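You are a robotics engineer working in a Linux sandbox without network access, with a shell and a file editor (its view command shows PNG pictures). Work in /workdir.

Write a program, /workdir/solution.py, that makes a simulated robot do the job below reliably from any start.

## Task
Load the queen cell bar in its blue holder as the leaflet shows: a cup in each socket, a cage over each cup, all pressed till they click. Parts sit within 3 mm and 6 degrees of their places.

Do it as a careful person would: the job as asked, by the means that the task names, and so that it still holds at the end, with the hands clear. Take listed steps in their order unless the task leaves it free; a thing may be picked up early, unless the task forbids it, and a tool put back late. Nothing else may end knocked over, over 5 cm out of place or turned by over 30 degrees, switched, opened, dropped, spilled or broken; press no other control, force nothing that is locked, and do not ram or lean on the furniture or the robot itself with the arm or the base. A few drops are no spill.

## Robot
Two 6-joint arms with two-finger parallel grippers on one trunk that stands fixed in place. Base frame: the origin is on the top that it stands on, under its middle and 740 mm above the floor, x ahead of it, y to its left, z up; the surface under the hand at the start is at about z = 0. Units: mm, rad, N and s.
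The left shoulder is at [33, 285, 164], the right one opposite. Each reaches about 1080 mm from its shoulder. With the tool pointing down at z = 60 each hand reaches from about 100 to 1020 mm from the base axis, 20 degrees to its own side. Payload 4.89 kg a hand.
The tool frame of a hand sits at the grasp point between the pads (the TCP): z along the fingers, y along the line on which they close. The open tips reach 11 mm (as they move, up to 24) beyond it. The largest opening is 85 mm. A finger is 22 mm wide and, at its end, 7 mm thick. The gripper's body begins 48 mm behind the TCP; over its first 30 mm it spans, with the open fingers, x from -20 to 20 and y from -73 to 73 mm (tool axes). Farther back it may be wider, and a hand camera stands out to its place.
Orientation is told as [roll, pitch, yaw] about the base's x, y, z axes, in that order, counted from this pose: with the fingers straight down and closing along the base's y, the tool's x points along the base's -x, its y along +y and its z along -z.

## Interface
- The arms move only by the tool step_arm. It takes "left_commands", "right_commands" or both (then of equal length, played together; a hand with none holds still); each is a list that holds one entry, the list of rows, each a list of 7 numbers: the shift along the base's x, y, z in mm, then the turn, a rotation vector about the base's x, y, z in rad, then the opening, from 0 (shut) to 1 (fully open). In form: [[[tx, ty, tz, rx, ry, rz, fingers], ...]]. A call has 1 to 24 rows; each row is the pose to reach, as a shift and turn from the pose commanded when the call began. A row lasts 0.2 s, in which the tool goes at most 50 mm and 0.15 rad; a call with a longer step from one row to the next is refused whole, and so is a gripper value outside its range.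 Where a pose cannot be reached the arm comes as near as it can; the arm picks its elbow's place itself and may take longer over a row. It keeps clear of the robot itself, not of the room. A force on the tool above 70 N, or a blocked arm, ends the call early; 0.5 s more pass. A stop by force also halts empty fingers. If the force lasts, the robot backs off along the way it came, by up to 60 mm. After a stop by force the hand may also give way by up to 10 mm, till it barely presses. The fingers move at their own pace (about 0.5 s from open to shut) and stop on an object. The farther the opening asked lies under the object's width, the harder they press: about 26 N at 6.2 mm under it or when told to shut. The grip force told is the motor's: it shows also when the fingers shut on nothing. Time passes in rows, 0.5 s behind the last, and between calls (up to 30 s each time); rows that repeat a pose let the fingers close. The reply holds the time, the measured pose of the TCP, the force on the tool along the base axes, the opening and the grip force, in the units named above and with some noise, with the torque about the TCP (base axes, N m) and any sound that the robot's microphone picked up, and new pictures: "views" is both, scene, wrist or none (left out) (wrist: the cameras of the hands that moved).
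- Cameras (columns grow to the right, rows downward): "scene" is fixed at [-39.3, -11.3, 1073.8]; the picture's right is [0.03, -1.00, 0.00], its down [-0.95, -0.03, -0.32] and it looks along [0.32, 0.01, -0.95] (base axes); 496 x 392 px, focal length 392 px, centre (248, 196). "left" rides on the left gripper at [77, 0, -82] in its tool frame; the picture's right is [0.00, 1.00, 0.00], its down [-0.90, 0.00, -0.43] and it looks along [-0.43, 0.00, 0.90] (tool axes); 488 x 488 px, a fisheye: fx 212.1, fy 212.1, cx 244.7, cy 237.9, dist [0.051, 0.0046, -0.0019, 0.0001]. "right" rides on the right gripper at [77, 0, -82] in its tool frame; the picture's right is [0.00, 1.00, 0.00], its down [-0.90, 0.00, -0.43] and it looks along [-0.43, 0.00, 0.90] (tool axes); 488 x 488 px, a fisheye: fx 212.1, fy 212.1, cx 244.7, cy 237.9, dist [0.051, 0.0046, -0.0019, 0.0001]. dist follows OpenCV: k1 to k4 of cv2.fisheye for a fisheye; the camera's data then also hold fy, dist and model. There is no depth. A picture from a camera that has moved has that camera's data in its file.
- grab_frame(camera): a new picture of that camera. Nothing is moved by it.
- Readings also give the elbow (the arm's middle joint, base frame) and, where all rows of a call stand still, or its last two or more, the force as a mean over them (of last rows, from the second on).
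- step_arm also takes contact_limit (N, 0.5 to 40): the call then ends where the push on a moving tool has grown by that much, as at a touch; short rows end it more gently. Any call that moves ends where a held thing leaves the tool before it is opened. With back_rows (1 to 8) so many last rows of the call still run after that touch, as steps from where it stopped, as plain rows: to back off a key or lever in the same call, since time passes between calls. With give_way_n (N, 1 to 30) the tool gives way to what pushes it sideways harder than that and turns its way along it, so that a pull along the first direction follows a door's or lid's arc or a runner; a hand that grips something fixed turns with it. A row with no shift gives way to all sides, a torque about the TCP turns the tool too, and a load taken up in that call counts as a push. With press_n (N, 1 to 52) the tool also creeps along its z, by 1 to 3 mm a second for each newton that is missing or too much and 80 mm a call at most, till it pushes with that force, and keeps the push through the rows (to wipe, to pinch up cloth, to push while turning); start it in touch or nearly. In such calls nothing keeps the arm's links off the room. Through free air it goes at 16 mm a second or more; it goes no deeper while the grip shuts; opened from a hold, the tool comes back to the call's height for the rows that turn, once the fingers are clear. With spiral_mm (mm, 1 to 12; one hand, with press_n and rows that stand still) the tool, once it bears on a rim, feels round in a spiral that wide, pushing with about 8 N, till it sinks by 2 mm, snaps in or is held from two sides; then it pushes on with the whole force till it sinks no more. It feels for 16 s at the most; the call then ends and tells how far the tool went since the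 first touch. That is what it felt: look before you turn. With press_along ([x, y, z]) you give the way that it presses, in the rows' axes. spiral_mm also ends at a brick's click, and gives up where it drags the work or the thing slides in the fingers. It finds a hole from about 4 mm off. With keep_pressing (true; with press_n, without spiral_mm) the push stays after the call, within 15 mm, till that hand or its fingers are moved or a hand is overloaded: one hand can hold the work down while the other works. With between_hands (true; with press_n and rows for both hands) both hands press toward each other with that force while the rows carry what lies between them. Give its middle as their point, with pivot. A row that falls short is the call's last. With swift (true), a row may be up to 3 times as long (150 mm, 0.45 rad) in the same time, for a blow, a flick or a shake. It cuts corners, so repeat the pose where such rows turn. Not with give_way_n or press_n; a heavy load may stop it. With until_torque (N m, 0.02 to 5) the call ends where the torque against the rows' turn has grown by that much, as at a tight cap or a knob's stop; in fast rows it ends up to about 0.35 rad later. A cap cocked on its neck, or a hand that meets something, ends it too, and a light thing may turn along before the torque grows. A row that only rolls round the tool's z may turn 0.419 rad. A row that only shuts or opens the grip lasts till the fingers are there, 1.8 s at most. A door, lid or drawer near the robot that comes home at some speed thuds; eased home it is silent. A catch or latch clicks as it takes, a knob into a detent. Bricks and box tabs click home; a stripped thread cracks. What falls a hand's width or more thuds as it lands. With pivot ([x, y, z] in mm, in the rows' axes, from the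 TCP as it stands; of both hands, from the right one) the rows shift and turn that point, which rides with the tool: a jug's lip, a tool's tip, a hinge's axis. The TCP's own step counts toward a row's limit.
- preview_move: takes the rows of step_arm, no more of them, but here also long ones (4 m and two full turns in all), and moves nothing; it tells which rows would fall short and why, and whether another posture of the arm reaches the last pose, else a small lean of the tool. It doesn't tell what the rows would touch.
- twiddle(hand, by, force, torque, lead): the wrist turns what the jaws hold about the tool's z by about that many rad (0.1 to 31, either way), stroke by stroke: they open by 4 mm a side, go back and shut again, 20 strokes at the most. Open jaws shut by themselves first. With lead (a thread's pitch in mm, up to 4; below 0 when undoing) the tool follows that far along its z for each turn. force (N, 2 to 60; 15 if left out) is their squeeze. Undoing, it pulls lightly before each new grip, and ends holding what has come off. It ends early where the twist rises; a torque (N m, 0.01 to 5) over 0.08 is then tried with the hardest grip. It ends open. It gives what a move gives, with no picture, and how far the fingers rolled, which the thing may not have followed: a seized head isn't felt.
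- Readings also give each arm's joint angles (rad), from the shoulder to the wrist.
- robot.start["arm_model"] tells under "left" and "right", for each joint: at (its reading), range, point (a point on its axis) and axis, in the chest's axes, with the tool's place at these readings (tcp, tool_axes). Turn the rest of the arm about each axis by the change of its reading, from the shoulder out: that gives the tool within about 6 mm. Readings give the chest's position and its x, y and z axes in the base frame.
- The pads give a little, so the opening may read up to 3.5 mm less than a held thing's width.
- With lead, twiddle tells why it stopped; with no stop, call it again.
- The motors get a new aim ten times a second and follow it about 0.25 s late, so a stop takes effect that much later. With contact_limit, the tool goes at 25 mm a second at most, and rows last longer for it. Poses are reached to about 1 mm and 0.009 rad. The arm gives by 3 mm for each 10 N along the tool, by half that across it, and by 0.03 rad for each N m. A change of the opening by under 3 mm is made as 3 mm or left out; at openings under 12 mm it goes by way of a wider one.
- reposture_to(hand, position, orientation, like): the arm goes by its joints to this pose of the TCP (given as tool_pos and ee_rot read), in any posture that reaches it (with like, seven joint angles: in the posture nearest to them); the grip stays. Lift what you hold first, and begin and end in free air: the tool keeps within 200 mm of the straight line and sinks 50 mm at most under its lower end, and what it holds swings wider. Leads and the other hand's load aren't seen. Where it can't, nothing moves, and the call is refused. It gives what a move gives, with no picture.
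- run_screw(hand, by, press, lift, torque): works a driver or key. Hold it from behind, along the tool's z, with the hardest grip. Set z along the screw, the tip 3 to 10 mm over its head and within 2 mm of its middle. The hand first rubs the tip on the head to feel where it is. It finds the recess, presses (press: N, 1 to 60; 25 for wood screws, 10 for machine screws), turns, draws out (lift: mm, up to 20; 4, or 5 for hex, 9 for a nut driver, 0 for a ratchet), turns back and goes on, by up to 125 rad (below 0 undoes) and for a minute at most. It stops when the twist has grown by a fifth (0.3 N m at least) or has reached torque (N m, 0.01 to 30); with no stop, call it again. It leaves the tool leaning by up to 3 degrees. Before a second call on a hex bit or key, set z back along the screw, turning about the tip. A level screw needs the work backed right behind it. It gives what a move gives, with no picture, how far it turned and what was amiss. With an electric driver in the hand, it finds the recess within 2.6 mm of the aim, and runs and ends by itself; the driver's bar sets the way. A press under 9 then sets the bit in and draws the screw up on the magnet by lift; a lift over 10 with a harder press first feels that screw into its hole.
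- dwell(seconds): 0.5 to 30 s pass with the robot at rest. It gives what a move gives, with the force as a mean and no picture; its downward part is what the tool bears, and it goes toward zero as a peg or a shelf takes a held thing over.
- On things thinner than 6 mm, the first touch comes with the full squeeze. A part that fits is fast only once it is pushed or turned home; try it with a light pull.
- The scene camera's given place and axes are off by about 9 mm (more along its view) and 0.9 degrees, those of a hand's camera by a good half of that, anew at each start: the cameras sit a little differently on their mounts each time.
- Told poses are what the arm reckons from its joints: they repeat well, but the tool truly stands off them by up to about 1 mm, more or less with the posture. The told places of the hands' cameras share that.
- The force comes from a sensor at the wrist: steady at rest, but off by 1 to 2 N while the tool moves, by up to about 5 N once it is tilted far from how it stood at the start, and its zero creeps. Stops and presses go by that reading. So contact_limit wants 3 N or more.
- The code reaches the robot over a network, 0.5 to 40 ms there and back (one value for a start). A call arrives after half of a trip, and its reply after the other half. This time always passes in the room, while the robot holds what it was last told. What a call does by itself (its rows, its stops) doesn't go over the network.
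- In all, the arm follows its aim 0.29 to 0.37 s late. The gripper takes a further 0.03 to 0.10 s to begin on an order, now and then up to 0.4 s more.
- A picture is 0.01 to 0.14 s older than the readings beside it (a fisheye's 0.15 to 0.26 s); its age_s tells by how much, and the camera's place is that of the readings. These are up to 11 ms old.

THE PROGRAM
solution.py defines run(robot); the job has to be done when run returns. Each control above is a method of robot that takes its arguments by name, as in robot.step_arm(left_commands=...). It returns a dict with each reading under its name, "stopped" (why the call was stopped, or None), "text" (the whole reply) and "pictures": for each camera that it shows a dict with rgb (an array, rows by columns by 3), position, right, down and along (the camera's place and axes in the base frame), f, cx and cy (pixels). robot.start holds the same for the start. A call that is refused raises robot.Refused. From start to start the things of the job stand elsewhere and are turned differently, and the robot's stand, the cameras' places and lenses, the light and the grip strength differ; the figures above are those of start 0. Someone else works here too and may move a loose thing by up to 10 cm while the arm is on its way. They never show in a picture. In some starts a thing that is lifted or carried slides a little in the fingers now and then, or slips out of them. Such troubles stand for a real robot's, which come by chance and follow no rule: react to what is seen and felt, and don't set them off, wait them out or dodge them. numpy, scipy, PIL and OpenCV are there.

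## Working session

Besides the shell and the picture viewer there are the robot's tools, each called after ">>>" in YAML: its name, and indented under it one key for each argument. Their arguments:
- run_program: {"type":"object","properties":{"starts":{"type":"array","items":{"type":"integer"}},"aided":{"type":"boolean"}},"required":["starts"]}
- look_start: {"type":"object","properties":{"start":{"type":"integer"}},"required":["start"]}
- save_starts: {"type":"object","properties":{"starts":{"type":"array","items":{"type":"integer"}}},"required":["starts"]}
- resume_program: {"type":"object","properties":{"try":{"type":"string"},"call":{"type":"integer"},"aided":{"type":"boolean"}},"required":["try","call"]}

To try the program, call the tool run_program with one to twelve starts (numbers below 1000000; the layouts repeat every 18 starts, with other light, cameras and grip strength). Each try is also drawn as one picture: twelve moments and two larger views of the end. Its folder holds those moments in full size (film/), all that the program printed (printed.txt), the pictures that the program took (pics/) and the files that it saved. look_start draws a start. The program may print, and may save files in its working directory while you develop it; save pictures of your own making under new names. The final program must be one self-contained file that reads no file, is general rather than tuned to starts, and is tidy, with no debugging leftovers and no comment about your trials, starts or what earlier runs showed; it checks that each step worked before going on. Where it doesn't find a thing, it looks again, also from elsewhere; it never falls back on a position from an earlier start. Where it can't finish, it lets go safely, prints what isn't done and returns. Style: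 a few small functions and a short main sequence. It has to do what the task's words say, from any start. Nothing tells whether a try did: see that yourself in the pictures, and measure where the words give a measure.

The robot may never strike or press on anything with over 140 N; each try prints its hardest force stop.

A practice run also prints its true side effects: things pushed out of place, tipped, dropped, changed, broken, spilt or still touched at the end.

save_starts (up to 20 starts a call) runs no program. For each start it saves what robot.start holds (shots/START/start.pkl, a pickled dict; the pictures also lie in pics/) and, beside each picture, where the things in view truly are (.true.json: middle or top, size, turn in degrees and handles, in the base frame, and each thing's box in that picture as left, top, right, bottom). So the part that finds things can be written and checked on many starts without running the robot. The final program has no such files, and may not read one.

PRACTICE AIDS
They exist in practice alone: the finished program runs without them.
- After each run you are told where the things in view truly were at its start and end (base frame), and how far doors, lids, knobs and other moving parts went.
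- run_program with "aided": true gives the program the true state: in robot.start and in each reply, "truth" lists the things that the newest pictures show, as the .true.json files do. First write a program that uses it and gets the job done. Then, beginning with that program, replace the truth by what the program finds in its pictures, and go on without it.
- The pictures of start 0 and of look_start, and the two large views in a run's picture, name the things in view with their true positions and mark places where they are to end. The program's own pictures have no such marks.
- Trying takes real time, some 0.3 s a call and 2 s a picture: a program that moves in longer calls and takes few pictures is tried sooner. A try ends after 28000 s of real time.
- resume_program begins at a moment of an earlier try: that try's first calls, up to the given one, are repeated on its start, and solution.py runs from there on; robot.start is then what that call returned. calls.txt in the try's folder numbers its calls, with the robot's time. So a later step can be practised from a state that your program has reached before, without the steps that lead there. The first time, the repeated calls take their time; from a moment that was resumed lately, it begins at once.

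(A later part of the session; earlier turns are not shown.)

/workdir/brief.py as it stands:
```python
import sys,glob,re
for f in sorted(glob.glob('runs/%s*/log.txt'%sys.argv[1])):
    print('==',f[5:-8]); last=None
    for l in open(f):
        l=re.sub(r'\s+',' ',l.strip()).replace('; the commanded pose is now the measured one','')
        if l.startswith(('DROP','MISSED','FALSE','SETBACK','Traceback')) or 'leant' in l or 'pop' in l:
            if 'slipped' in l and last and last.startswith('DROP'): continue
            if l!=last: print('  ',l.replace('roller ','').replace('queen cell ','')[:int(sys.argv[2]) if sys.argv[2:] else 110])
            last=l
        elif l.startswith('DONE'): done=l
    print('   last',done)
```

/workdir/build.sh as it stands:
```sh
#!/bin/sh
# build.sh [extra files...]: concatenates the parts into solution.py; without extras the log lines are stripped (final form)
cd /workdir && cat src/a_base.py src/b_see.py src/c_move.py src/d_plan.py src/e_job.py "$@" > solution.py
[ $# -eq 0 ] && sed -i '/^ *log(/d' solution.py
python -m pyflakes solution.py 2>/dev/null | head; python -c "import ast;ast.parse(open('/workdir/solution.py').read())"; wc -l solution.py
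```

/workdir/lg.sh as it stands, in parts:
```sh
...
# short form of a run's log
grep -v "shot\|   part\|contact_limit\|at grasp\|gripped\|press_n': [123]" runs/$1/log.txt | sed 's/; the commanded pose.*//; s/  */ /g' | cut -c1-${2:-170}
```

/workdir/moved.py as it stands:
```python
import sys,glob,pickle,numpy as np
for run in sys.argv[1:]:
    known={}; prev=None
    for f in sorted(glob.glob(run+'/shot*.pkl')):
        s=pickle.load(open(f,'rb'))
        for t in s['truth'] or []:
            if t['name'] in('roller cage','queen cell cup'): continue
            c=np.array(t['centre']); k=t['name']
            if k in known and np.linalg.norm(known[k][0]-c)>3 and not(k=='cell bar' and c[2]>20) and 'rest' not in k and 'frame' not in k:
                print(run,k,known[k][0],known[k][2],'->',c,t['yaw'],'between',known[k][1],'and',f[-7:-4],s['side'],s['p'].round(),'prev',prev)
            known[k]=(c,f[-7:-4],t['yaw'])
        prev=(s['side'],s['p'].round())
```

>>> run_program:
  starts: [233,236,237,238,239,240,241,242,243,247,249,251]
  aided: true

```text
start 233: the program ran to its end; ended at 1064 s after 511 calls; force stops 0; side effects: none; picture: runs/026_start233/film.png
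truly, at the start (base frame, mm): cell bar middle [159.0, 89.0, 12.0], turned 85.0 degrees; queen cell cup middle [442.0, 89.0, 9.0], turned 35.0 degrees; roller cage middle [311.0, -351.0, 14.0], turned -44.0 degrees; queen cell cup middle [227.0, 29.0, 9.0], turned 21.0 degrees; roller cage middle [287.0, 18.0, 24.0], turned -112.0 degrees; queen cell cup middle [288.0, 415.0, 9.0], turned 57.0 degrees; roller cage middle [315.0, -298.0, 19.0], turned -47.0 degrees; queen cell cup middle [228.0, 338.0, 9.0], turned -71.0 degrees; roller cage middle [239.0, -65.0, 14.0], turned -62.0 degrees; queen cell cup middle [321.0, -43.0, 21.0], turned 157.0 degrees; roller cage middle [434.0, -111.0, 14.0], turned 173.0 degrees; cell bar leaflet middle [607.0, 142.0, 133.0], turned -87.0 degrees; cup rack middle [340.0, 305.0, 10.0], turned -90.0 degrees
truly, at the end (base frame, mm): cell bar middle [341.0, 39.0, 34.0], turned 90.0 degrees; roller cage middle [341.0, -6.0, 73.0], turned 7.0 degrees; queen cell cup middle [341.0, -6.0, 55.0], turned 161.0 degrees; roller cage middle [341.0, 129.0, 73.0], turned -35.0 degrees; roller cage middle [341.0, -51.0, 73.0], turned 4.0 degrees; roller cage middle [341.0, 39.0, 73.0], turned 6.0 degrees; queen cell cup middle [341.0, -51.0, 55.0], turned 129.0 degrees; roller cage middle [341.0, 84.0, 73.0], turned 117.0 degrees; frame bottom bar middle [370.0, 625.0, 25.0], turned -90.0 degrees; frame top bar middle [310.0, 625.0, 30.0], turned -90.0 degrees; bar rest middle [340.0, 625.0, 10.0], turned -90.0 degrees; cup rack middle [340.0, 305.0, 10.0], turned -90.0 degrees; cage rack middle [252.0, -249.0, 11.0], turned -108.0 degrees; cell bar leaflet middle [607.0, 142.0, 133.0], turned -87.0 degrees
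Trying again: the fingers did not close on the thing
Trying again: no cup is in sight
The cell bar is loaded.

start 236: the program ran to its end; ended at 1108 s after 551 calls; force stops 0; side effects: none; picture: runs/026_start236/film.png
truly, at the start (base frame, mm): cell bar middle [242.0, 42.0, 12.0], turned -90.0 degrees; queen cell cup middle [260.0, 365.0, 9.0], turned -110.0 degrees; roller cage middle [136.0, 82.0, 14.0], turned -52.0 degrees; queen cell cup middle [333.0, 421.0, 9.0], turned -136.0 degrees; roller cage middle [373.0, 113.0, 26.0], turned 177.0 degrees; queen cell cup middle [169.0, 216.0, 9.0], turned -32.0 degrees; roller cage middle [176.0, -98.0, 14.0], turned -102.0 degrees; queen cell cup middle [420.0, 130.0, 9.0], turned -62.0 degrees; roller cage middle [469.0, -306.0, 14.0], turned -102.0 degrees; queen cell cup middle [255.0, 208.0, 9.0], turned 110.0 degrees; roller cage middle [312.0, -179.0, 14.0], turned -62.0 degrees; cell bar leaflet middle [582.0, 40.0, 133.0], turned -87.0 degrees; cage rack middle [396.0, -209.0, 11.0], turned -86.0 degrees; cup rack middle [367.0, 325.0, 10.0], turned -93.0 degrees
truly, at the end (base frame, mm): cell bar middle [340.0, 39.0, 34.0], turned -90.0 degrees; queen cell cup middle [340.0, 84.0, 55.0], turned -171.0 degrees; roller cage middle [340.0, -51.0, 73.0], turned -100.0 degrees; queen cell cup middle [340.0, 129.0, 55.0], turned 33.0 degrees; roller cage middle [340.0, -6.0, 73.0], turned -147.0 degrees; queen cell cup middle [340.0, -51.0, 55.0], turned 121.0 degrees; roller cage middle [340.0, 129.0, 73.0], turned -100.0 degrees; queen cell cup middle [340.0, -6.0, 55.0], turned 79.0 degrees; roller cage middle [340.0, 39.0, 73.0], turned -138.0 degrees; queen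 cell cup middle [340.0, 39.0, 55.0], turned -120.0 degrees; roller cage middle [340.0, 84.0, 73.0], turned -38.0 degrees; frame bottom bar middle [370.0, 625.0, 25.0], turned -90.0 degrees; frame top bar middle [310.0, 625.0, 30.0], turned -90.0 degrees; cup rack middle [367.0, 325.0, 10.0], turned -93.0 degrees; bar rest middle [340.0, 625.0, 10.0], turned -90.0 degrees; cage rack middle [396.0, -209.0, 11.0], turned -86.0 degrees
Trying again: on a closer look there is no room for the fingers
Trying again: on a closer look there is no room for the fingers
Trying again: the thing slipped out of the fingers
The cell bar is loaded.

start 237: the program ran to its end; ended at 921 s after 439 calls; force stops 0; side effects: none; picture: runs/026_start237/film.png
truly, at the start (base frame, mm): cell bar middle [134.0, -110.0, 12.0], turned 86.0 degrees; queen cell cup middle [456.0, 195.0, 9.0], turned -166.0 degrees; roller cage middle [206.0, -74.0, 14.0], turned -147.0 degrees; queen cell cup middle [344.0, 55.0, 21.0], turned -116.0 degrees; roller cage middle [444.0, -264.0, 14.0], turned 131.0 degrees; queen cell cup middle [180.0, 111.0, 9.0], turned 49.0 degrees; roller cage middle [341.0, -126.0, 20.0], turned -89.0 degrees; queen cell cup middle [233.0, 217.0, 9.0], turned 39.0 degrees; roller cage middle [451.0, -1.0, 14.0], turned -6.0 degrees; queen cell cup middle [253.0, 42.0, 9.0], turned 15.0 degrees; roller cage middle [355.0, -337.0, 14.0], turned 45.0 degrees; cell bar leaflet middle [608.0, 96.0, 133.0], turned -91.0 degrees; cage rack middle [340.0, -225.0, 11.0], turned -90.0 degrees; cup rack middle [340.0, 305.0, 10.0], turned -90.0 degrees
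truly, at the end (base frame, mm): cell bar middle [340.0, 40.0, 34.0], turned 90.0 degrees; roller cage middle [340.0, 85.0, 73.0], turned -137.0 degrees; queen cell cup middle [340.0, -50.0, 55.0], turned 85.0 degrees; roller cage middle [340.0, 130.0, 73.0], turned -138.0 degrees; roller cage middle [340.0, -50.0, 73.0], turned -13.0 degrees; roller cage middle [340.0, 40.0, 73.0], turned -121.0 degrees; queen cell cup middle [340.0, -5.0, 55.0], turned -160.0 degrees; roller cage middle [340.0, -5.0, 73.0], turned -51.0 degrees; frame bottom bar middle [370.0, 625.0, 25.0], turned -90.0 degrees; frame top bar middle [310.0, 625.0, 30.0], turned -90.0 degrees; bar rest middle [340.0, 625.0, 10.0], turned -90.0 degrees; cup rack middle [340.0, 305.0, 10.0], turned -90.0 degrees; cage rack middle [340.0, -225.0, 11.0], turned -90.0 degrees
The cell bar is loaded.

start 238: the program ran to its end; ended at 969 s after 453 calls; force stops 0; side effects: none; picture: runs/026_start238/film.png
truly, at the start (base frame, mm): cell bar middle [103.0, -159.0, 12.0], turned -77.0 degrees; queen cell cup middle [250.0, 396.0, 9.0], turned 44.0 degrees; roller cage middle [243.0, -141.0, 14.0], turned 167.0 degrees; queen cell cup middle [466.0, 153.0, 9.0], turned 173.0 degrees; roller cage middle [448.0, -304.0, 14.0], turned 101.0 degrees; queen cell cup middle [422.0, 320.0, 9.0], turned 76.0 degrees; roller cage middle [456.0, -238.0, 14.0], turned 32.0 degrees; queen cell cup middle [214.0, 287.0, 9.0], turned -78.0 degrees; roller cage middle [273.0, -40.0, 14.0], turned 104.0 degrees; queen cell cup middle [423.0, 260.0, 9.0], turned -54.0 degrees; roller cage middle [423.0, 10.0, 14.0], turned 179.0 degrees; cell bar leaflet middle [609.0, 33.0, 133.0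], turned -93.0 degrees; cage rack middle [340.0, -225.0, 11.0], turned -90.0 degrees
truly, at the end (base frame, mm): cell bar middle [340.0, 40.0, 34.0], turned -90.0 degrees; queen cell cup middle [340.0, 40.0, 55.0], turned 179.0 degrees; roller cage middle [340.0, 85.0, 73.0], turned -141.0 degrees; queen cell cup middle [340.0, -5.0, 55.0], turned -157.0 degrees; roller cage middle [340.0, 130.0, 73.0], turned -141.0 degrees; queen cell cup middle [340.0, 130.0, 55.0], turned 23.0 degrees; roller cage middle [340.0, 40.0, 73.0], turned -80.0 degrees; queen cell cup middle [340.0, -50.0, 55.0], turned 119.0 degrees; roller cage middle [340.0, -50.0, 73.0], turned -66.0 degrees; queen cell cup middle [340.0, 85.0, 55.0], turned -179.0 degrees; roller cage middle [340.0, -5.0, 73.0], turned -69.0 degrees; frame bottom bar middle [370.0, 625.0, 25.0], turned -90.0 degrees; frame top bar middle [310.0, 625.0, 30.0], turned -90.0 degrees; bar rest middle [340.0, 625.0, 10.0], turned -90.0 degrees; cup rack middle [340.0, 305.0, 10.0], turned -90.0 degrees; cage rack middle [340.0, -225.0, 11.0], turned -90.0 degrees
The cell bar is loaded.

start 239: the program ran to its end; ended at 1107 s after 568 calls; force stops 0; side effects: none; picture: runs/026_start239/film.png
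truly, at the start (base frame, mm): cell bar middle [136.0, 42.0, 12.0], turned -94.0 degrees; queen cell cup middle [252.0, 269.0, 9.0], turned 62.0 degrees; roller cage middle [459.0, -99.0, 14.0], turned -121.0 degrees; queen cell cup middle [223.0, 353.0, 9.0], turned 63.0 degrees; roller cage middle [228.0, -250.0, 14.0], turned -107.0 degrees; queen cell cup middle [467.0, 244.0, 9.0], turned -150.0 degrees; roller cage middle [465.0, -273.0, 14.0], turned 23.0 degrees; queen cell cup middle [185.0, 252.0, 9.0], turned -55.0 degrees; roller cage middle [233.0, -305.0, 14.0], turned -162.0 degrees; queen cell cup middle [302.0, 13.0, 21.0], turned 95.0 degrees; roller cage middle [459.0, -212.0, 14.0], turned -180.0 degrees; cell bar leaflet middle [599.0, 40.0, 133.0], turned -90.0 degrees; cage rack middle [330.0, -224.0, 11.0], turned -91.0 degrees
truly, at the end (base frame, mm): cell bar middle [340.0, 40.0, 34.0], turned -90.0 degrees; roller cage middle [340.0, -5.0, 73.0], turned -93.0 degrees; roller cage middle [340.0, 40.0, 73.0], turned -48.0 degrees; queen cell cup middle [340.0, -50.0, 55.0], turned 82.0 degrees; roller cage middle [340.0, 130.0, 73.0], turned -80.0 degrees; queen cell cup middle [340.0, -5.0, 55.0], turned 158.0 degrees; roller cage middle [340.0, 85.0, 73.0], turned -136.0 degrees; roller cage middle [340.0, -50.0, 73.0], turned -23.0 degrees; frame bottom bar middle [370.0, 625.0, 25.0], turned -90.0 degrees; frame top bar middle [310.0, 625.0, 30.0], turned -90.0 degrees; bar rest middle [340.0, 625.0, 10.0], turned -90.0 degrees; cup rack middle [340.0, 305.0, 10.0], turned -90.0 degrees; cage rack middle [330.0, -224.0, 11.0], turned -91.0 degrees
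Trying again: on a closer look there is no room for the fingers
Trying again: the thing slipped out of the fingers
The cell bar is loaded.

start 240: the program ran to its end; ended at 1086 s after 500 calls; force stops 0; side effects: none; picture: runs/026_start240/film.png
truly, at the start (base frame, mm): cell bar middle [135.0, -11.0, 12.0], turned 72.0 degrees; queen cell cup middle [409.0, 34.0, 9.0], turned -164.0 degrees; roller cage middle [449.0, 65.0, 14.0], turned -80.0 degrees; queen cell cup middle [391.0, 409.0, 9.0], turned 29.0 degrees; roller cage middle [196.0, -224.0, 14.0], turned -117.0 degrees; queen cell cup middle [156.0, 180.0, 9.0], turned -126.0 degrees; roller cage middle [490.0, -205.0, 14.0], turned 6.0 degrees; queen cell cup middle [435.0, 205.0, 9.0], turned 47.0 degrees; roller cage middle [290.0, 57.0, 26.0], turned 149.0 degrees; queen cell cup middle [417.0, 103.0, 9.0], turned -5.0 degrees; roller cage middle [192.0, 10.0, 14.0], turned 138.0 degrees; cell bar leaflet middle [602.0, 8.0, 133.0], turned -91.0 degrees; cup rack middle [340.0, 305.0, 10.0], turned -90.0 degrees; cage rack middle [401.0, -274.0, 11.0], turned -62.0 degrees
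truly, at the end (base frame, mm): cell bar middle [340.0, 39.0, 34.0], turned 90.0 degrees; roller cage middle [340.0, -6.0, 73.0], turned -70.0 degrees; queen cell cup middle [341.0, -51.0, 55.0], turned 121.0 degrees; roller cage middle [340.0, 84.0, 73.0], turned -141.0 degrees; roller cage middle [341.0, -51.0, 73.0], turned 90.0 degrees; roller cage middle [340.0, 39.0, 73.0], turned -52.0 degrees; roller cage middle [340.0, 129.0, 73.0], turned 160.0 degrees; frame bottom bar middle [370.0, 625.0, 25.0], turned -90.0 degrees; frame top bar middle [310.0, 625.0, 30.0], turned -90.0 degrees; bar rest middle [340.0, 625.0, 10.0], turned -90.0 degrees; cup rack middle [340.0, 305.0, 10.0], turned -90.0 degrees; cage rack middle [401.0, -274.0, 11.0], turned -62.0 degrees
The cell bar is loaded.

start 241: the program ran to its end; ended at 1627 s after 747 calls; force stops 0; side effects: none; picture: runs/026_start241/film.png
truly, at the start (base frame, mm): cell bar middle [109.0, 166.0, 12.0], turned -104.0 degrees; queen cell cup middle [286.0, 463.0, 9.0], turned 151.0 degrees; roller cage middle [211.0, 201.0, 14.0], turned 56.0 degrees; queen cell cup middle [208.0, 452.0, 9.0], turned 134.0 degrees; roller cage middle [380.0, 40.0, 14.0], turned 152.0 degrees; queen cell cup middle [457.0, 371.0, 9.0], turned -95.0 degrees; roller cage middle [438.0, -68.0, 14.0], turned -7.0 degrees; queen cell cup middle [292.0, 106.0, 21.0], turned -40.0 degrees; roller cage middle [419.0, -308.0, 14.0], turned 153.0 degrees; queen cell cup middle [404.0, 152.0, 9.0], turned 109.0 degrees; roller cage middle [143.0, -143.0, 14.0], turned 39.0 degrees; cell bar leaflet middle [558.0, 32.0, 133.0], turned -90.0 degrees; cup rack middle [351.0, 336.0, 10.0], turned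 -124.0 degrees; cage rack middle [353.0, -216.0, 11.0], turned -61.0 degrees
truly, at the end (base frame, mm): cell bar middle [291.0, 90.0, 34.0], turned 90.0 degrees; queen cell cup middle [291.0, 90.0, 55.0], turned 13.0 degrees; roller cage middle [291.0, 180.0, 73.0], turned 37.0 degrees; roller cage middle [291.0, 90.0, 73.0], turned -130.0 degrees; queen cell cup middle [291.0, 135.0, 55.0], turned 77.0 degrees; roller cage middle [291.0, 0.0, 73.0], turned 2.0 degrees; queen cell cup middle [291.0, 45.0, 55.0], turned 47.0 degrees; roller cage middle [291.0, 135.0, 73.0], turned -93.0 degrees; queen cell cup middle [291.0, 0.0, 55.0], turned -59.0 degrees; roller cage middle [291.0, 45.0, 73.0], turned -51.0 degrees; cup rack middle [351.0, 336.0, 10.0], turned -124.0 degrees; frame bottom bar middle [320.0, 675.0, 25.0], turned -90.0 degrees; frame top bar middle [260.0, 675.0, 30.0], turned -90.0 degrees; bar rest middle [290.0, 675.0, 10.0], turned -90.0 degrees; cage rack middle [353.0, -216.0, 11.0], turned -61.0 degrees
Trying again: the thing slipped out of the fingers
Trying again: the thing slipped out of the fingers
Trying again: on a closer look there is no room for the fingers
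Trying again: the thing slipped out of the fingers
Trying again: the thing slipped out of the fingers
Trying again: on a closer look there is no room for the fingers
The cell bar is loaded.

start 242: the program ran to its end; ended at 968 s after 471 calls; force stops 0; side effects: none; picture: runs/026_start242/film.png
truly, at the start (base frame, mm): cell bar middle [199.0, 84.0, 12.0], turned -96.0 degrees; queen cell cup middle [356.0, 158.0, 9.0], turned -46.0 degrees; roller cage middle [204.0, -192.0, 14.0], turned -160.0 degrees; queen cell cup middle [117.0, 81.0, 9.0], turned 143.0 degrees; roller cage middle [111.0, -26.0, 14.0], turned 153.0 degrees; queen cell cup middle [416.0, 326.0, 9.0], turned -151.0 degrees; roller cage middle [381.0, -348.0, 14.0], turned -140.0 degrees; queen cell cup middle [127.0, 174.0, 9.0], turned -163.0 degrees; roller cage middle [385.0, -208.0, 14.0], turned 15.0 degrees; queen cell cup middle [402.0, 382.0, 9.0], turned -178.0 degrees; roller cage middle [265.0, -164.0, 14.0], turned 116.0 degrees; cell bar leaflet middle [573.0, -60.0, 133.0], turned -88.0 degrees; cage rack middle [303.0, -262.0, 11.0], turned -74.0 degrees
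truly, at the end (base frame, mm): cell bar middle [290.0, 40.0, 34.0], turned -90.0 degrees; roller cage middle [290.0, -5.0, 73.0], turned -69.0 degrees; queen cell cup middle [290.0, 85.0, 55.0], turned 41.0 degrees; roller cage middle [290.0, 85.0, 73.0], turned -119.0 degrees; queen cell cup middle [290.0, 40.0, 55.0], turned 59.0 degrees; roller cage middle [290.0, 40.0, 73.0], turned -90.0 degrees; queen cell cup middle [290.0, -50.0, 55.0], turned 140.0 degrees; roller cage middle [290.0, 130.0, 73.0], turned 123.0 degrees; roller cage middle [290.0, -50.0, 73.0], turned 4.0 degrees; frame bottom bar middle [320.0, 625.0, 25.0], turned -90.0 degrees; frame top bar middle [260.0, 625.0, 30.0], turned -90.0 degrees; bar rest middle [290.0, 625.0, 10.0], turned -90.0 degrees; cup rack middle [290.0, 305.0, 10.0], turned -90.0 degrees; cage rack middle [303.0, -262.0, 11.0], turned -74.0 degrees
The cell bar is loaded.

start 243: the program ran to its end; ended at 1202 s after 573 calls; force stops 0; side effects: none; picture: runs/026_start243/film.png
truly, at the start (base frame, mm): cell bar middle [400.0, 179.0, 12.0], turned 97.0 degrees; queen cell cup middle [378.0, 330.0, 9.0], turned 96.0 degrees; roller cage middle [212.0, -182.0, 14.0], turned 104.0 degrees; queen cell cup middle [149.0, 58.0, 9.0], turned -149.0 degrees; roller cage middle [373.0, -36.0, 14.0], turned -77.0 degrees; queen cell cup middle [149.0, 259.0, 9.0], turned 163.0 degrees; roller cage middle [415.0, -188.0, 14.0], turned 79.0 degrees; queen cell cup middle [209.0, 324.0, 9.0], turned -74.0 degrees; roller cage middle [260.0, 9.0, 26.0], turned -157.0 degrees; queen cell cup middle [124.0, 112.0, 9.0], turned 119.0 degrees; roller cage middle [269.0, -71.0, 26.0], turned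 -1.0 degrees; cell bar leaflet middle [560.0, -27.0, 133.0], turned -90.0 degrees; cup rack middle [290.0, 255.0, 10.0], turned -90.0 degrees
truly, at the end (base frame, mm): cell bar middle [290.0, -10.0, 34.0], turned 90.0 degrees; queen cell cup middle [290.0, -100.0, 55.0], turned 121.0 degrees; roller cage middle [290.0, -100.0, 73.0], turned -71.0 degrees; queen cell cup middle [290.0, -55.0, 55.0], turned 96.0 degrees; roller cage middle [290.0, -55.0, 73.0], turned -25.0 degrees; roller cage middle [290.0, 35.0, 73.0], turned -39.0 degrees; roller cage middle [290.0, -10.0, 73.0], turned -44.0 degrees; roller cage middle [290.0, 80.0, 73.0], turned -92.0 degrees; frame bottom bar middle [320.0, 575.0, 25.0], turned -90.0 degrees; frame top bar middle [260.0, 575.0, 30.0], turned -90.0 degrees; bar rest middle [290.0, 575.0, 10.0], turned -90.0 degrees; cage rack middle [279.0, -291.0, 11.0], turned -86.0 degrees; cup rack middle [290.0, 255.0, 10.0], turned -90.0 degrees
Trying again: the fingers did not close on the thing
The cell bar is loaded.

start 247: the program ran to its end; ended at 1170 s after 573 calls; force stops 0; side effects: none; picture: runs/026_start247/film.png
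truly, at the start (base frame, mm): cell bar middle [169.0, 140.0, 12.0], turned -114.0 degrees; queen cell cup middle [312.0, 380.0, 9.0], turned -51.0 degrees; roller cage middle [187.0, -78.0, 14.0], turned -138.0 degrees; queen cell cup middle [268.0, 180.0, 21.0], turned -138.0 degrees; roller cage middle [398.0, -250.0, 14.0], turned 73.0 degrees; queen cell cup middle [181.0, 378.0, 9.0], turned -132.0 degrees; roller cage middle [278.0, -276.0, 19.0], turned -158.0 degrees; queen cell cup middle [312.0, 341.0, 9.0], turned 146.0 degrees; roller cage middle [348.0, -170.0, 24.0], turned 95.0 degrees; queen cell cup middle [353.0, 170.0, 9.0], turned -73.0 degrees; roller cage middle [359.0, 20.0, 14.0], turned 81.0 degrees; cell bar leaflet middle [552.0, 0.0, 133.0], turned -93.0 degrees; cage rack middle [290.0, -175.0, 11.0], turned -90.0 degrees
truly, at the end (base frame, mm): cell bar middle [290.0, 90.0, 34.0], turned 90.0 degrees; roller cage middle [290.0, 135.0, 73.0], turned -121.0 degrees; queen cell cup middle [290.0, 0.0, 55.0], turned -69.0 degrees; roller cage middle [290.0, 180.0, 73.0], turned -79.0 degrees; roller cage middle [290.0, 0.0, 73.0], turned 62.0 degrees; queen cell cup middle [290.0, 135.0, 55.0], turned 85.0 degrees; roller cage middle [290.0, 90.0, 73.0], turned -65.0 degrees; roller cage middle [290.0, 45.0, 73.0], turned -70.0 degrees; cup rack middle [386.0, 357.0, 10.0], turned -88.0 degrees; frame bottom bar middle [320.0, 675.0, 25.0], turned -90.0 degrees; frame top bar middle [260.0, 675.0, 30.0], turned -90.0 degrees; bar rest middle [290.0, 675.0, 10.0], turned -90.0 degrees
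Trying again: on a closer look there is no room for the fingers
The cell bar is loaded.

start 249: the program ran to its end; ended at 1034 s after 514 calls; force stops 0; side effects: none; picture: runs/026_start249/film.png
truly, at the start (base frame, mm): cell bar middle [188.0, 25.0, 12.0], turned -93.0 degrees; queen cell cup middle [374.0, 239.0, 9.0], turned 79.0 degrees; roller cage middle [176.0, -287.0, 14.0], turned -47.0 degrees; queen cell cup middle [117.0, 111.0, 9.0], turned -154.0 degrees; roller cage middle [402.0, -44.0, 14.0], turned -129.0 degrees; queen cell cup middle [296.0, 64.0, 21.0], turned 122.0 degrees; roller cage middle [328.0, 2.0, 26.0], turned 66.0 degrees; queen cell cup middle [262.0, -33.0, 21.0], turned 6.0 degrees; roller cage middle [171.0, -184.0, 14.0], turned -162.0 degrees; queen cell cup middle [149.0, 220.0, 9.0], turned 36.0 degrees; roller cage middle [415.0, -400.0, 19.0], turned 0.0 degrees; cell bar leaflet middle [555.0, 10.0, 133.0], turned -93.0 degrees
truly, at the end (base frame, mm): cell bar middle [291.0, -10.0, 34.0], turned -90.0 degrees; roller cage middle [291.0, 35.0, 73.0], turned -38.0 degrees; roller cage middle [291.0, -55.0, 73.0], turned 132.0 degrees; queen cell cup middle [291.0, -100.0, 55.0], turned 126.0 degrees; roller cage middle [291.0, 80.0, 73.0], turned -54.0 degrees; roller cage middle [291.0, -10.0, 73.0], turned -33.0 degrees; roller cage middle [291.0, -100.0, 73.0], turned -53.0 degrees; frame bottom bar middle [320.0, 575.0, 25.0], turned -90.0 degrees; frame top bar middle [260.0, 575.0, 30.0], turned -90.0 degrees; bar rest middle [290.0, 575.0, 10.0], turned -90.0 degrees; cage rack middle [356.0, -313.0, 11.0], turned -71.0 degrees; cup rack middle [290.0, 255.0, 10.0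], turned -90.0 degrees
The cell bar is loaded.

start 251: the program ran to its end; ended at 1004 s after 469 calls; force stops 0; side effects: none; picture: runs/026_start251/film.png
truly, at the start (base frame, mm): cell bar middle [159.0, 89.0, 12.0], turned 85.0 degrees; queen cell cup middle [442.0, 89.0, 9.0], turned 35.0 degrees; roller cage middle [311.0, -351.0, 14.0], turned -44.0 degrees; queen cell cup middle [227.0, 29.0, 9.0], turned 21.0 degrees; roller cage middle [287.0, 18.0, 24.0], turned -112.0 degrees; queen cell cup middle [288.0, 415.0, 9.0], turned 57.0 degrees; roller cage middle [315.0, -298.0, 19.0], turned -47.0 degrees; queen cell cup middle [228.0, 338.0, 9.0], turned -71.0 degrees; roller cage middle [239.0, -65.0, 14.0], turned -62.0 degrees; queen cell cup middle [321.0, -43.0, 21.0], turned 157.0 degrees; roller cage middle [434.0, -111.0, 14.0], turned 173.0 degrees; cell bar leaflet middle [607.0, 142.0, 133.0], turned -87.0 degrees
truly, at the end (base frame, mm): cell bar middle [340.0, 40.0, 34.0], turned 90.0 degrees; roller cage middle [340.0, -5.0, 73.0], turned 11.0 degrees; roller cage middle [340.0, 130.0, 73.0], turned -36.0 degrees; queen cell cup middle [340.0, -5.0, 55.0], turned 158.0 degrees; roller cage middle [340.0, -50.0, 73.0], turned 5.0 degrees; roller cage middle [340.0, 40.0, 73.0], turned 2.0 degrees; queen cell cup middle [340.0, -50.0, 55.0], turned 89.0 degrees; roller cage middle [340.0, 85.0, 73.0], turned 99.0 degrees; frame bottom bar middle [370.0, 625.0, 25.0], turned -90.0 degrees; frame top bar middle [310.0, 625.0, 30.0], turned -90.0 degrees; bar rest middle [340.0, 625.0, 10.0], turned -90.0 degrees; cup rack middle [340.0, 305.0, 10.0], turned -90.0 degrees; cage rack middle [252.0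, -249.0, 11.0], turned -108.0 degrees; cell bar leaflet middle [607.0, 142.0, 133.0], turned -87.0 degrees
The cell bar is loaded.
```

```bash
cd /workdir; rm -rf src_v5; cp -r src src_v5; python brief.py 026 | cut -c1-120 | grep -v "last DONE cage 5"; python moved.py runs/026_*; grep -h "hardest" runs/026*/printed.txt | head -3; grep -v "   part\|preview\|shot \|top \|down \|press_n\|at grasp\|contact_limit" runs/026_start233/log.txt | sed 's/  */ /g; s/; the commanded pose.*//' | cut -c1-150 | grep -B4 -A3 SETBACK
```

```text
== 026_start233
   SETBACK the fingers did not close on the thing
   SETBACK no cup is in sight
== 026_start236
   SETBACK on a closer look there is no room for the fingers
   SETBACK the thing slipped out of the fingers
== 026_start237
== 026_start238
== 026_start239
   SETBACK on a closer look there is no room for the fingers
   SETBACK the thing slipped out of the fingers
== 026_start240
== 026_start241
   SETBACK the thing slipped out of the fingers
   SETBACK on a closer look there is no room for the fingers
   SETBACK the thing slipped out of the fingers
   SETBACK on a closer look there is no room for the fingers
== 026_start242
   MISSED cage [111.0, -26.0, 14.0] tilt 90 holder [-178.73 -65.98 13.96] shots 0
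   FALSE cage [114. -19.14 13.75] shots 0
== 026_start243
   SETBACK the fingers did not close on the thing
== 026_start247
   FALSE cup [318.55 597.05 8.5 ] shots 0
   SETBACK on a closer look there is no room for the fingers
== 026_start249
   MISSED cage [171.0, -184.0, 14.0] tilt 90 holder [-118.99 -173.91 13.99] shots 0
   FALSE cage [ 163.22 -186.79 13.75] shots 0
== 026_start251
DONE cup 1
move left 10.0 [287.99 415.02 8.5 ] tool [-0.37 -0.53 -0.77] [-0.44 -0.63 0.64] to [339.85 -5.32 38.01] [ 0.72 -0.26 -0.64] 31.0
move left 10.0 [288.49 414.93 8.5 ] tool [-0.35 -0.54 -0.77] [-0.42 -0.64 0.64] to [339.85 -5.32 38.01] [ 0.72 -0.26 -0.64] 31.0
 gripped 8.1
SETBACK the fingers did not close on the thing
move left 10.0 [225.6 29.21 8.5 ] tool [-0.6 -0.23 -0.77] [-0.72 -0.27 0.64] to [339.85 -5.32 38.01] [ 0.72 -0.26 -0.64] 31.0
move left 10.0 [226.32 29.04 8.5 ] tool [-0.6 -0.23 -0.77] [-0.71 -0.28 0.64] to [339.85 -5.32 38.01] [ 0.72 -0.26 -0.64] 31.0
 gripped 17.0
--
move left 11.6 [220. 85. 9.5] tool [-0.32 -0.56 -0.77] [ 0.38 0.66 -0.64] to [339.92 84.68 37.99] [-0.59 -0.49 -0.64] 31.0
move left 10.1 [217.53 85.51 8.5 ] tool [-0.32 -0.56 -0.77] [ 0.38 0.67 -0.64] to [339.92 84.68 37.99] [-0.59 -0.49 -0.64] 31.0
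 gripped 16.6
DONE cup 4
SETBACK no cup is in sight
surveyed 6 bar [339.88 39.68 22. ] leaflet [508. 136. 0.] [(array([340., 304.]), 20), (array([ 252., -248.]), 10), (array([340., 610.]), 45), (array([
move left 10.6 [332.21 439.34 8.5 ] tool [-0.32 -0.19 -0.93] [-0.79 -0.48 0.37] to [460. 353.5 9.5] [-0. -0.37 -0.93] 31.0
move left 10.6 [332.55 438.91 8.5 ] tool [-0.32 -0.2 -0.93] [-0.79 -0.48 0.37] to [460. 353.5 9.5] [-0. -0.37 -0.93] 31.0
```

```bash
cd /workdir && ./build.sh && awk 'length>120' solution.py | wc -l; grep -n "log(\|truth\|pickle" solution.py; cp solution.py final_v5.py; python brief.py 021 | cut -c1-120 | tail -50
```

```text
1329 solution.py
0
== 021_start133
   DROP cup [187.4 20.3 61.2]
   MISSED cup [208.0, 452.0, 9.0] tilt 90 holder [-80.93 362.31 9.06] shots 18
   DROP cup [189.4 99.5 81.5]
   DROP cup [207.2 -9.9 67.9]
   DROP cup [267.1 42. 132.6]
   DROP cage [279.1 132.7 168.5]
   MISSED cage [73.0, 330.0, 14.0] tilt 90 holder [-216.24 240.66 14.03] shots 74
   FALSE cage [ 87.18 335.89 13.75] shots 74
   DROP cage [ 461.5 -184.8 130.1]
   SETBACK 1.035294117647059 is not a number from 0 to 1
   SETBACK nothing can be got at
   MISSED cage [73.0, 330.0, 14.0] tilt 90 holder [-216.24 240.66 14.03] shots 106
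   SETBACK no cage is in sight
   MISSED cage [73.0, 330.0, 14.0] tilt 90 holder [-216.24 240.66 14.03] shots 114
   SETBACK no cage is in sight
   MISSED cage [73.0, 330.0, 14.0] tilt 90 holder [-216.24 240.66 14.03] shots 122
   FALSE cage [ 70.05 335.32 13.75] shots 122
   SETBACK nothing can be got at
   MISSED cage [73.0, 330.0, 14.0] tilt 90 holder [-216.24 240.66 14.03] shots 130
   SETBACK no cage is in sight
   MISSED cage [73.0, 330.0, 14.0] tilt 90 holder [-216.24 240.66 14.03] shots 138
   SETBACK no cage is in sight
   last DONE cage 4
== 021_start137
   DROP cup [331.6 47.6 99.4]
   DROP cup [367.2 121.7 98. ]
   DROP cage [352.1 140.5 153.1]
   MISSED cage [341.0, 130.0, 74.0] tilt 0 holder [ 1.14 89.93 74.01] shots 58
   DROP cage [350.7 74.6 168.2]
   DROP cage [401.4 -6.6 134.5]
   DROP cage [ 459.9 -199.9 67.9]
   DROP cage [223.4 124.2 79.6]
   last DONE cage 5
== 021_start138
   DROP cup [286.3 -99.4 100.4]
   DROP cup [267.7 3.4 72.7]
   DROP cup [365.8 94.2 98.8]
   DROP cage [363.3 40.6 197.1]
   DROP cage [ 343. -158.5 132.7]
   last DONE cage 5
== 021_start142
   DROP bar [234.4 119. 85.8]
   SETBACK on a closer look there is no room for the fingers
   DROP cup [189. 100.1 60.9]
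   DROP cage [283.4 109. 167.5]
   FALSE cup [315.47 586.14 22.55] shots 60
   DROP cage [ 491.5 -288. 64.2]
   DROP cage [310.5 -46.7 166.2]
   last DONE cage 5
```

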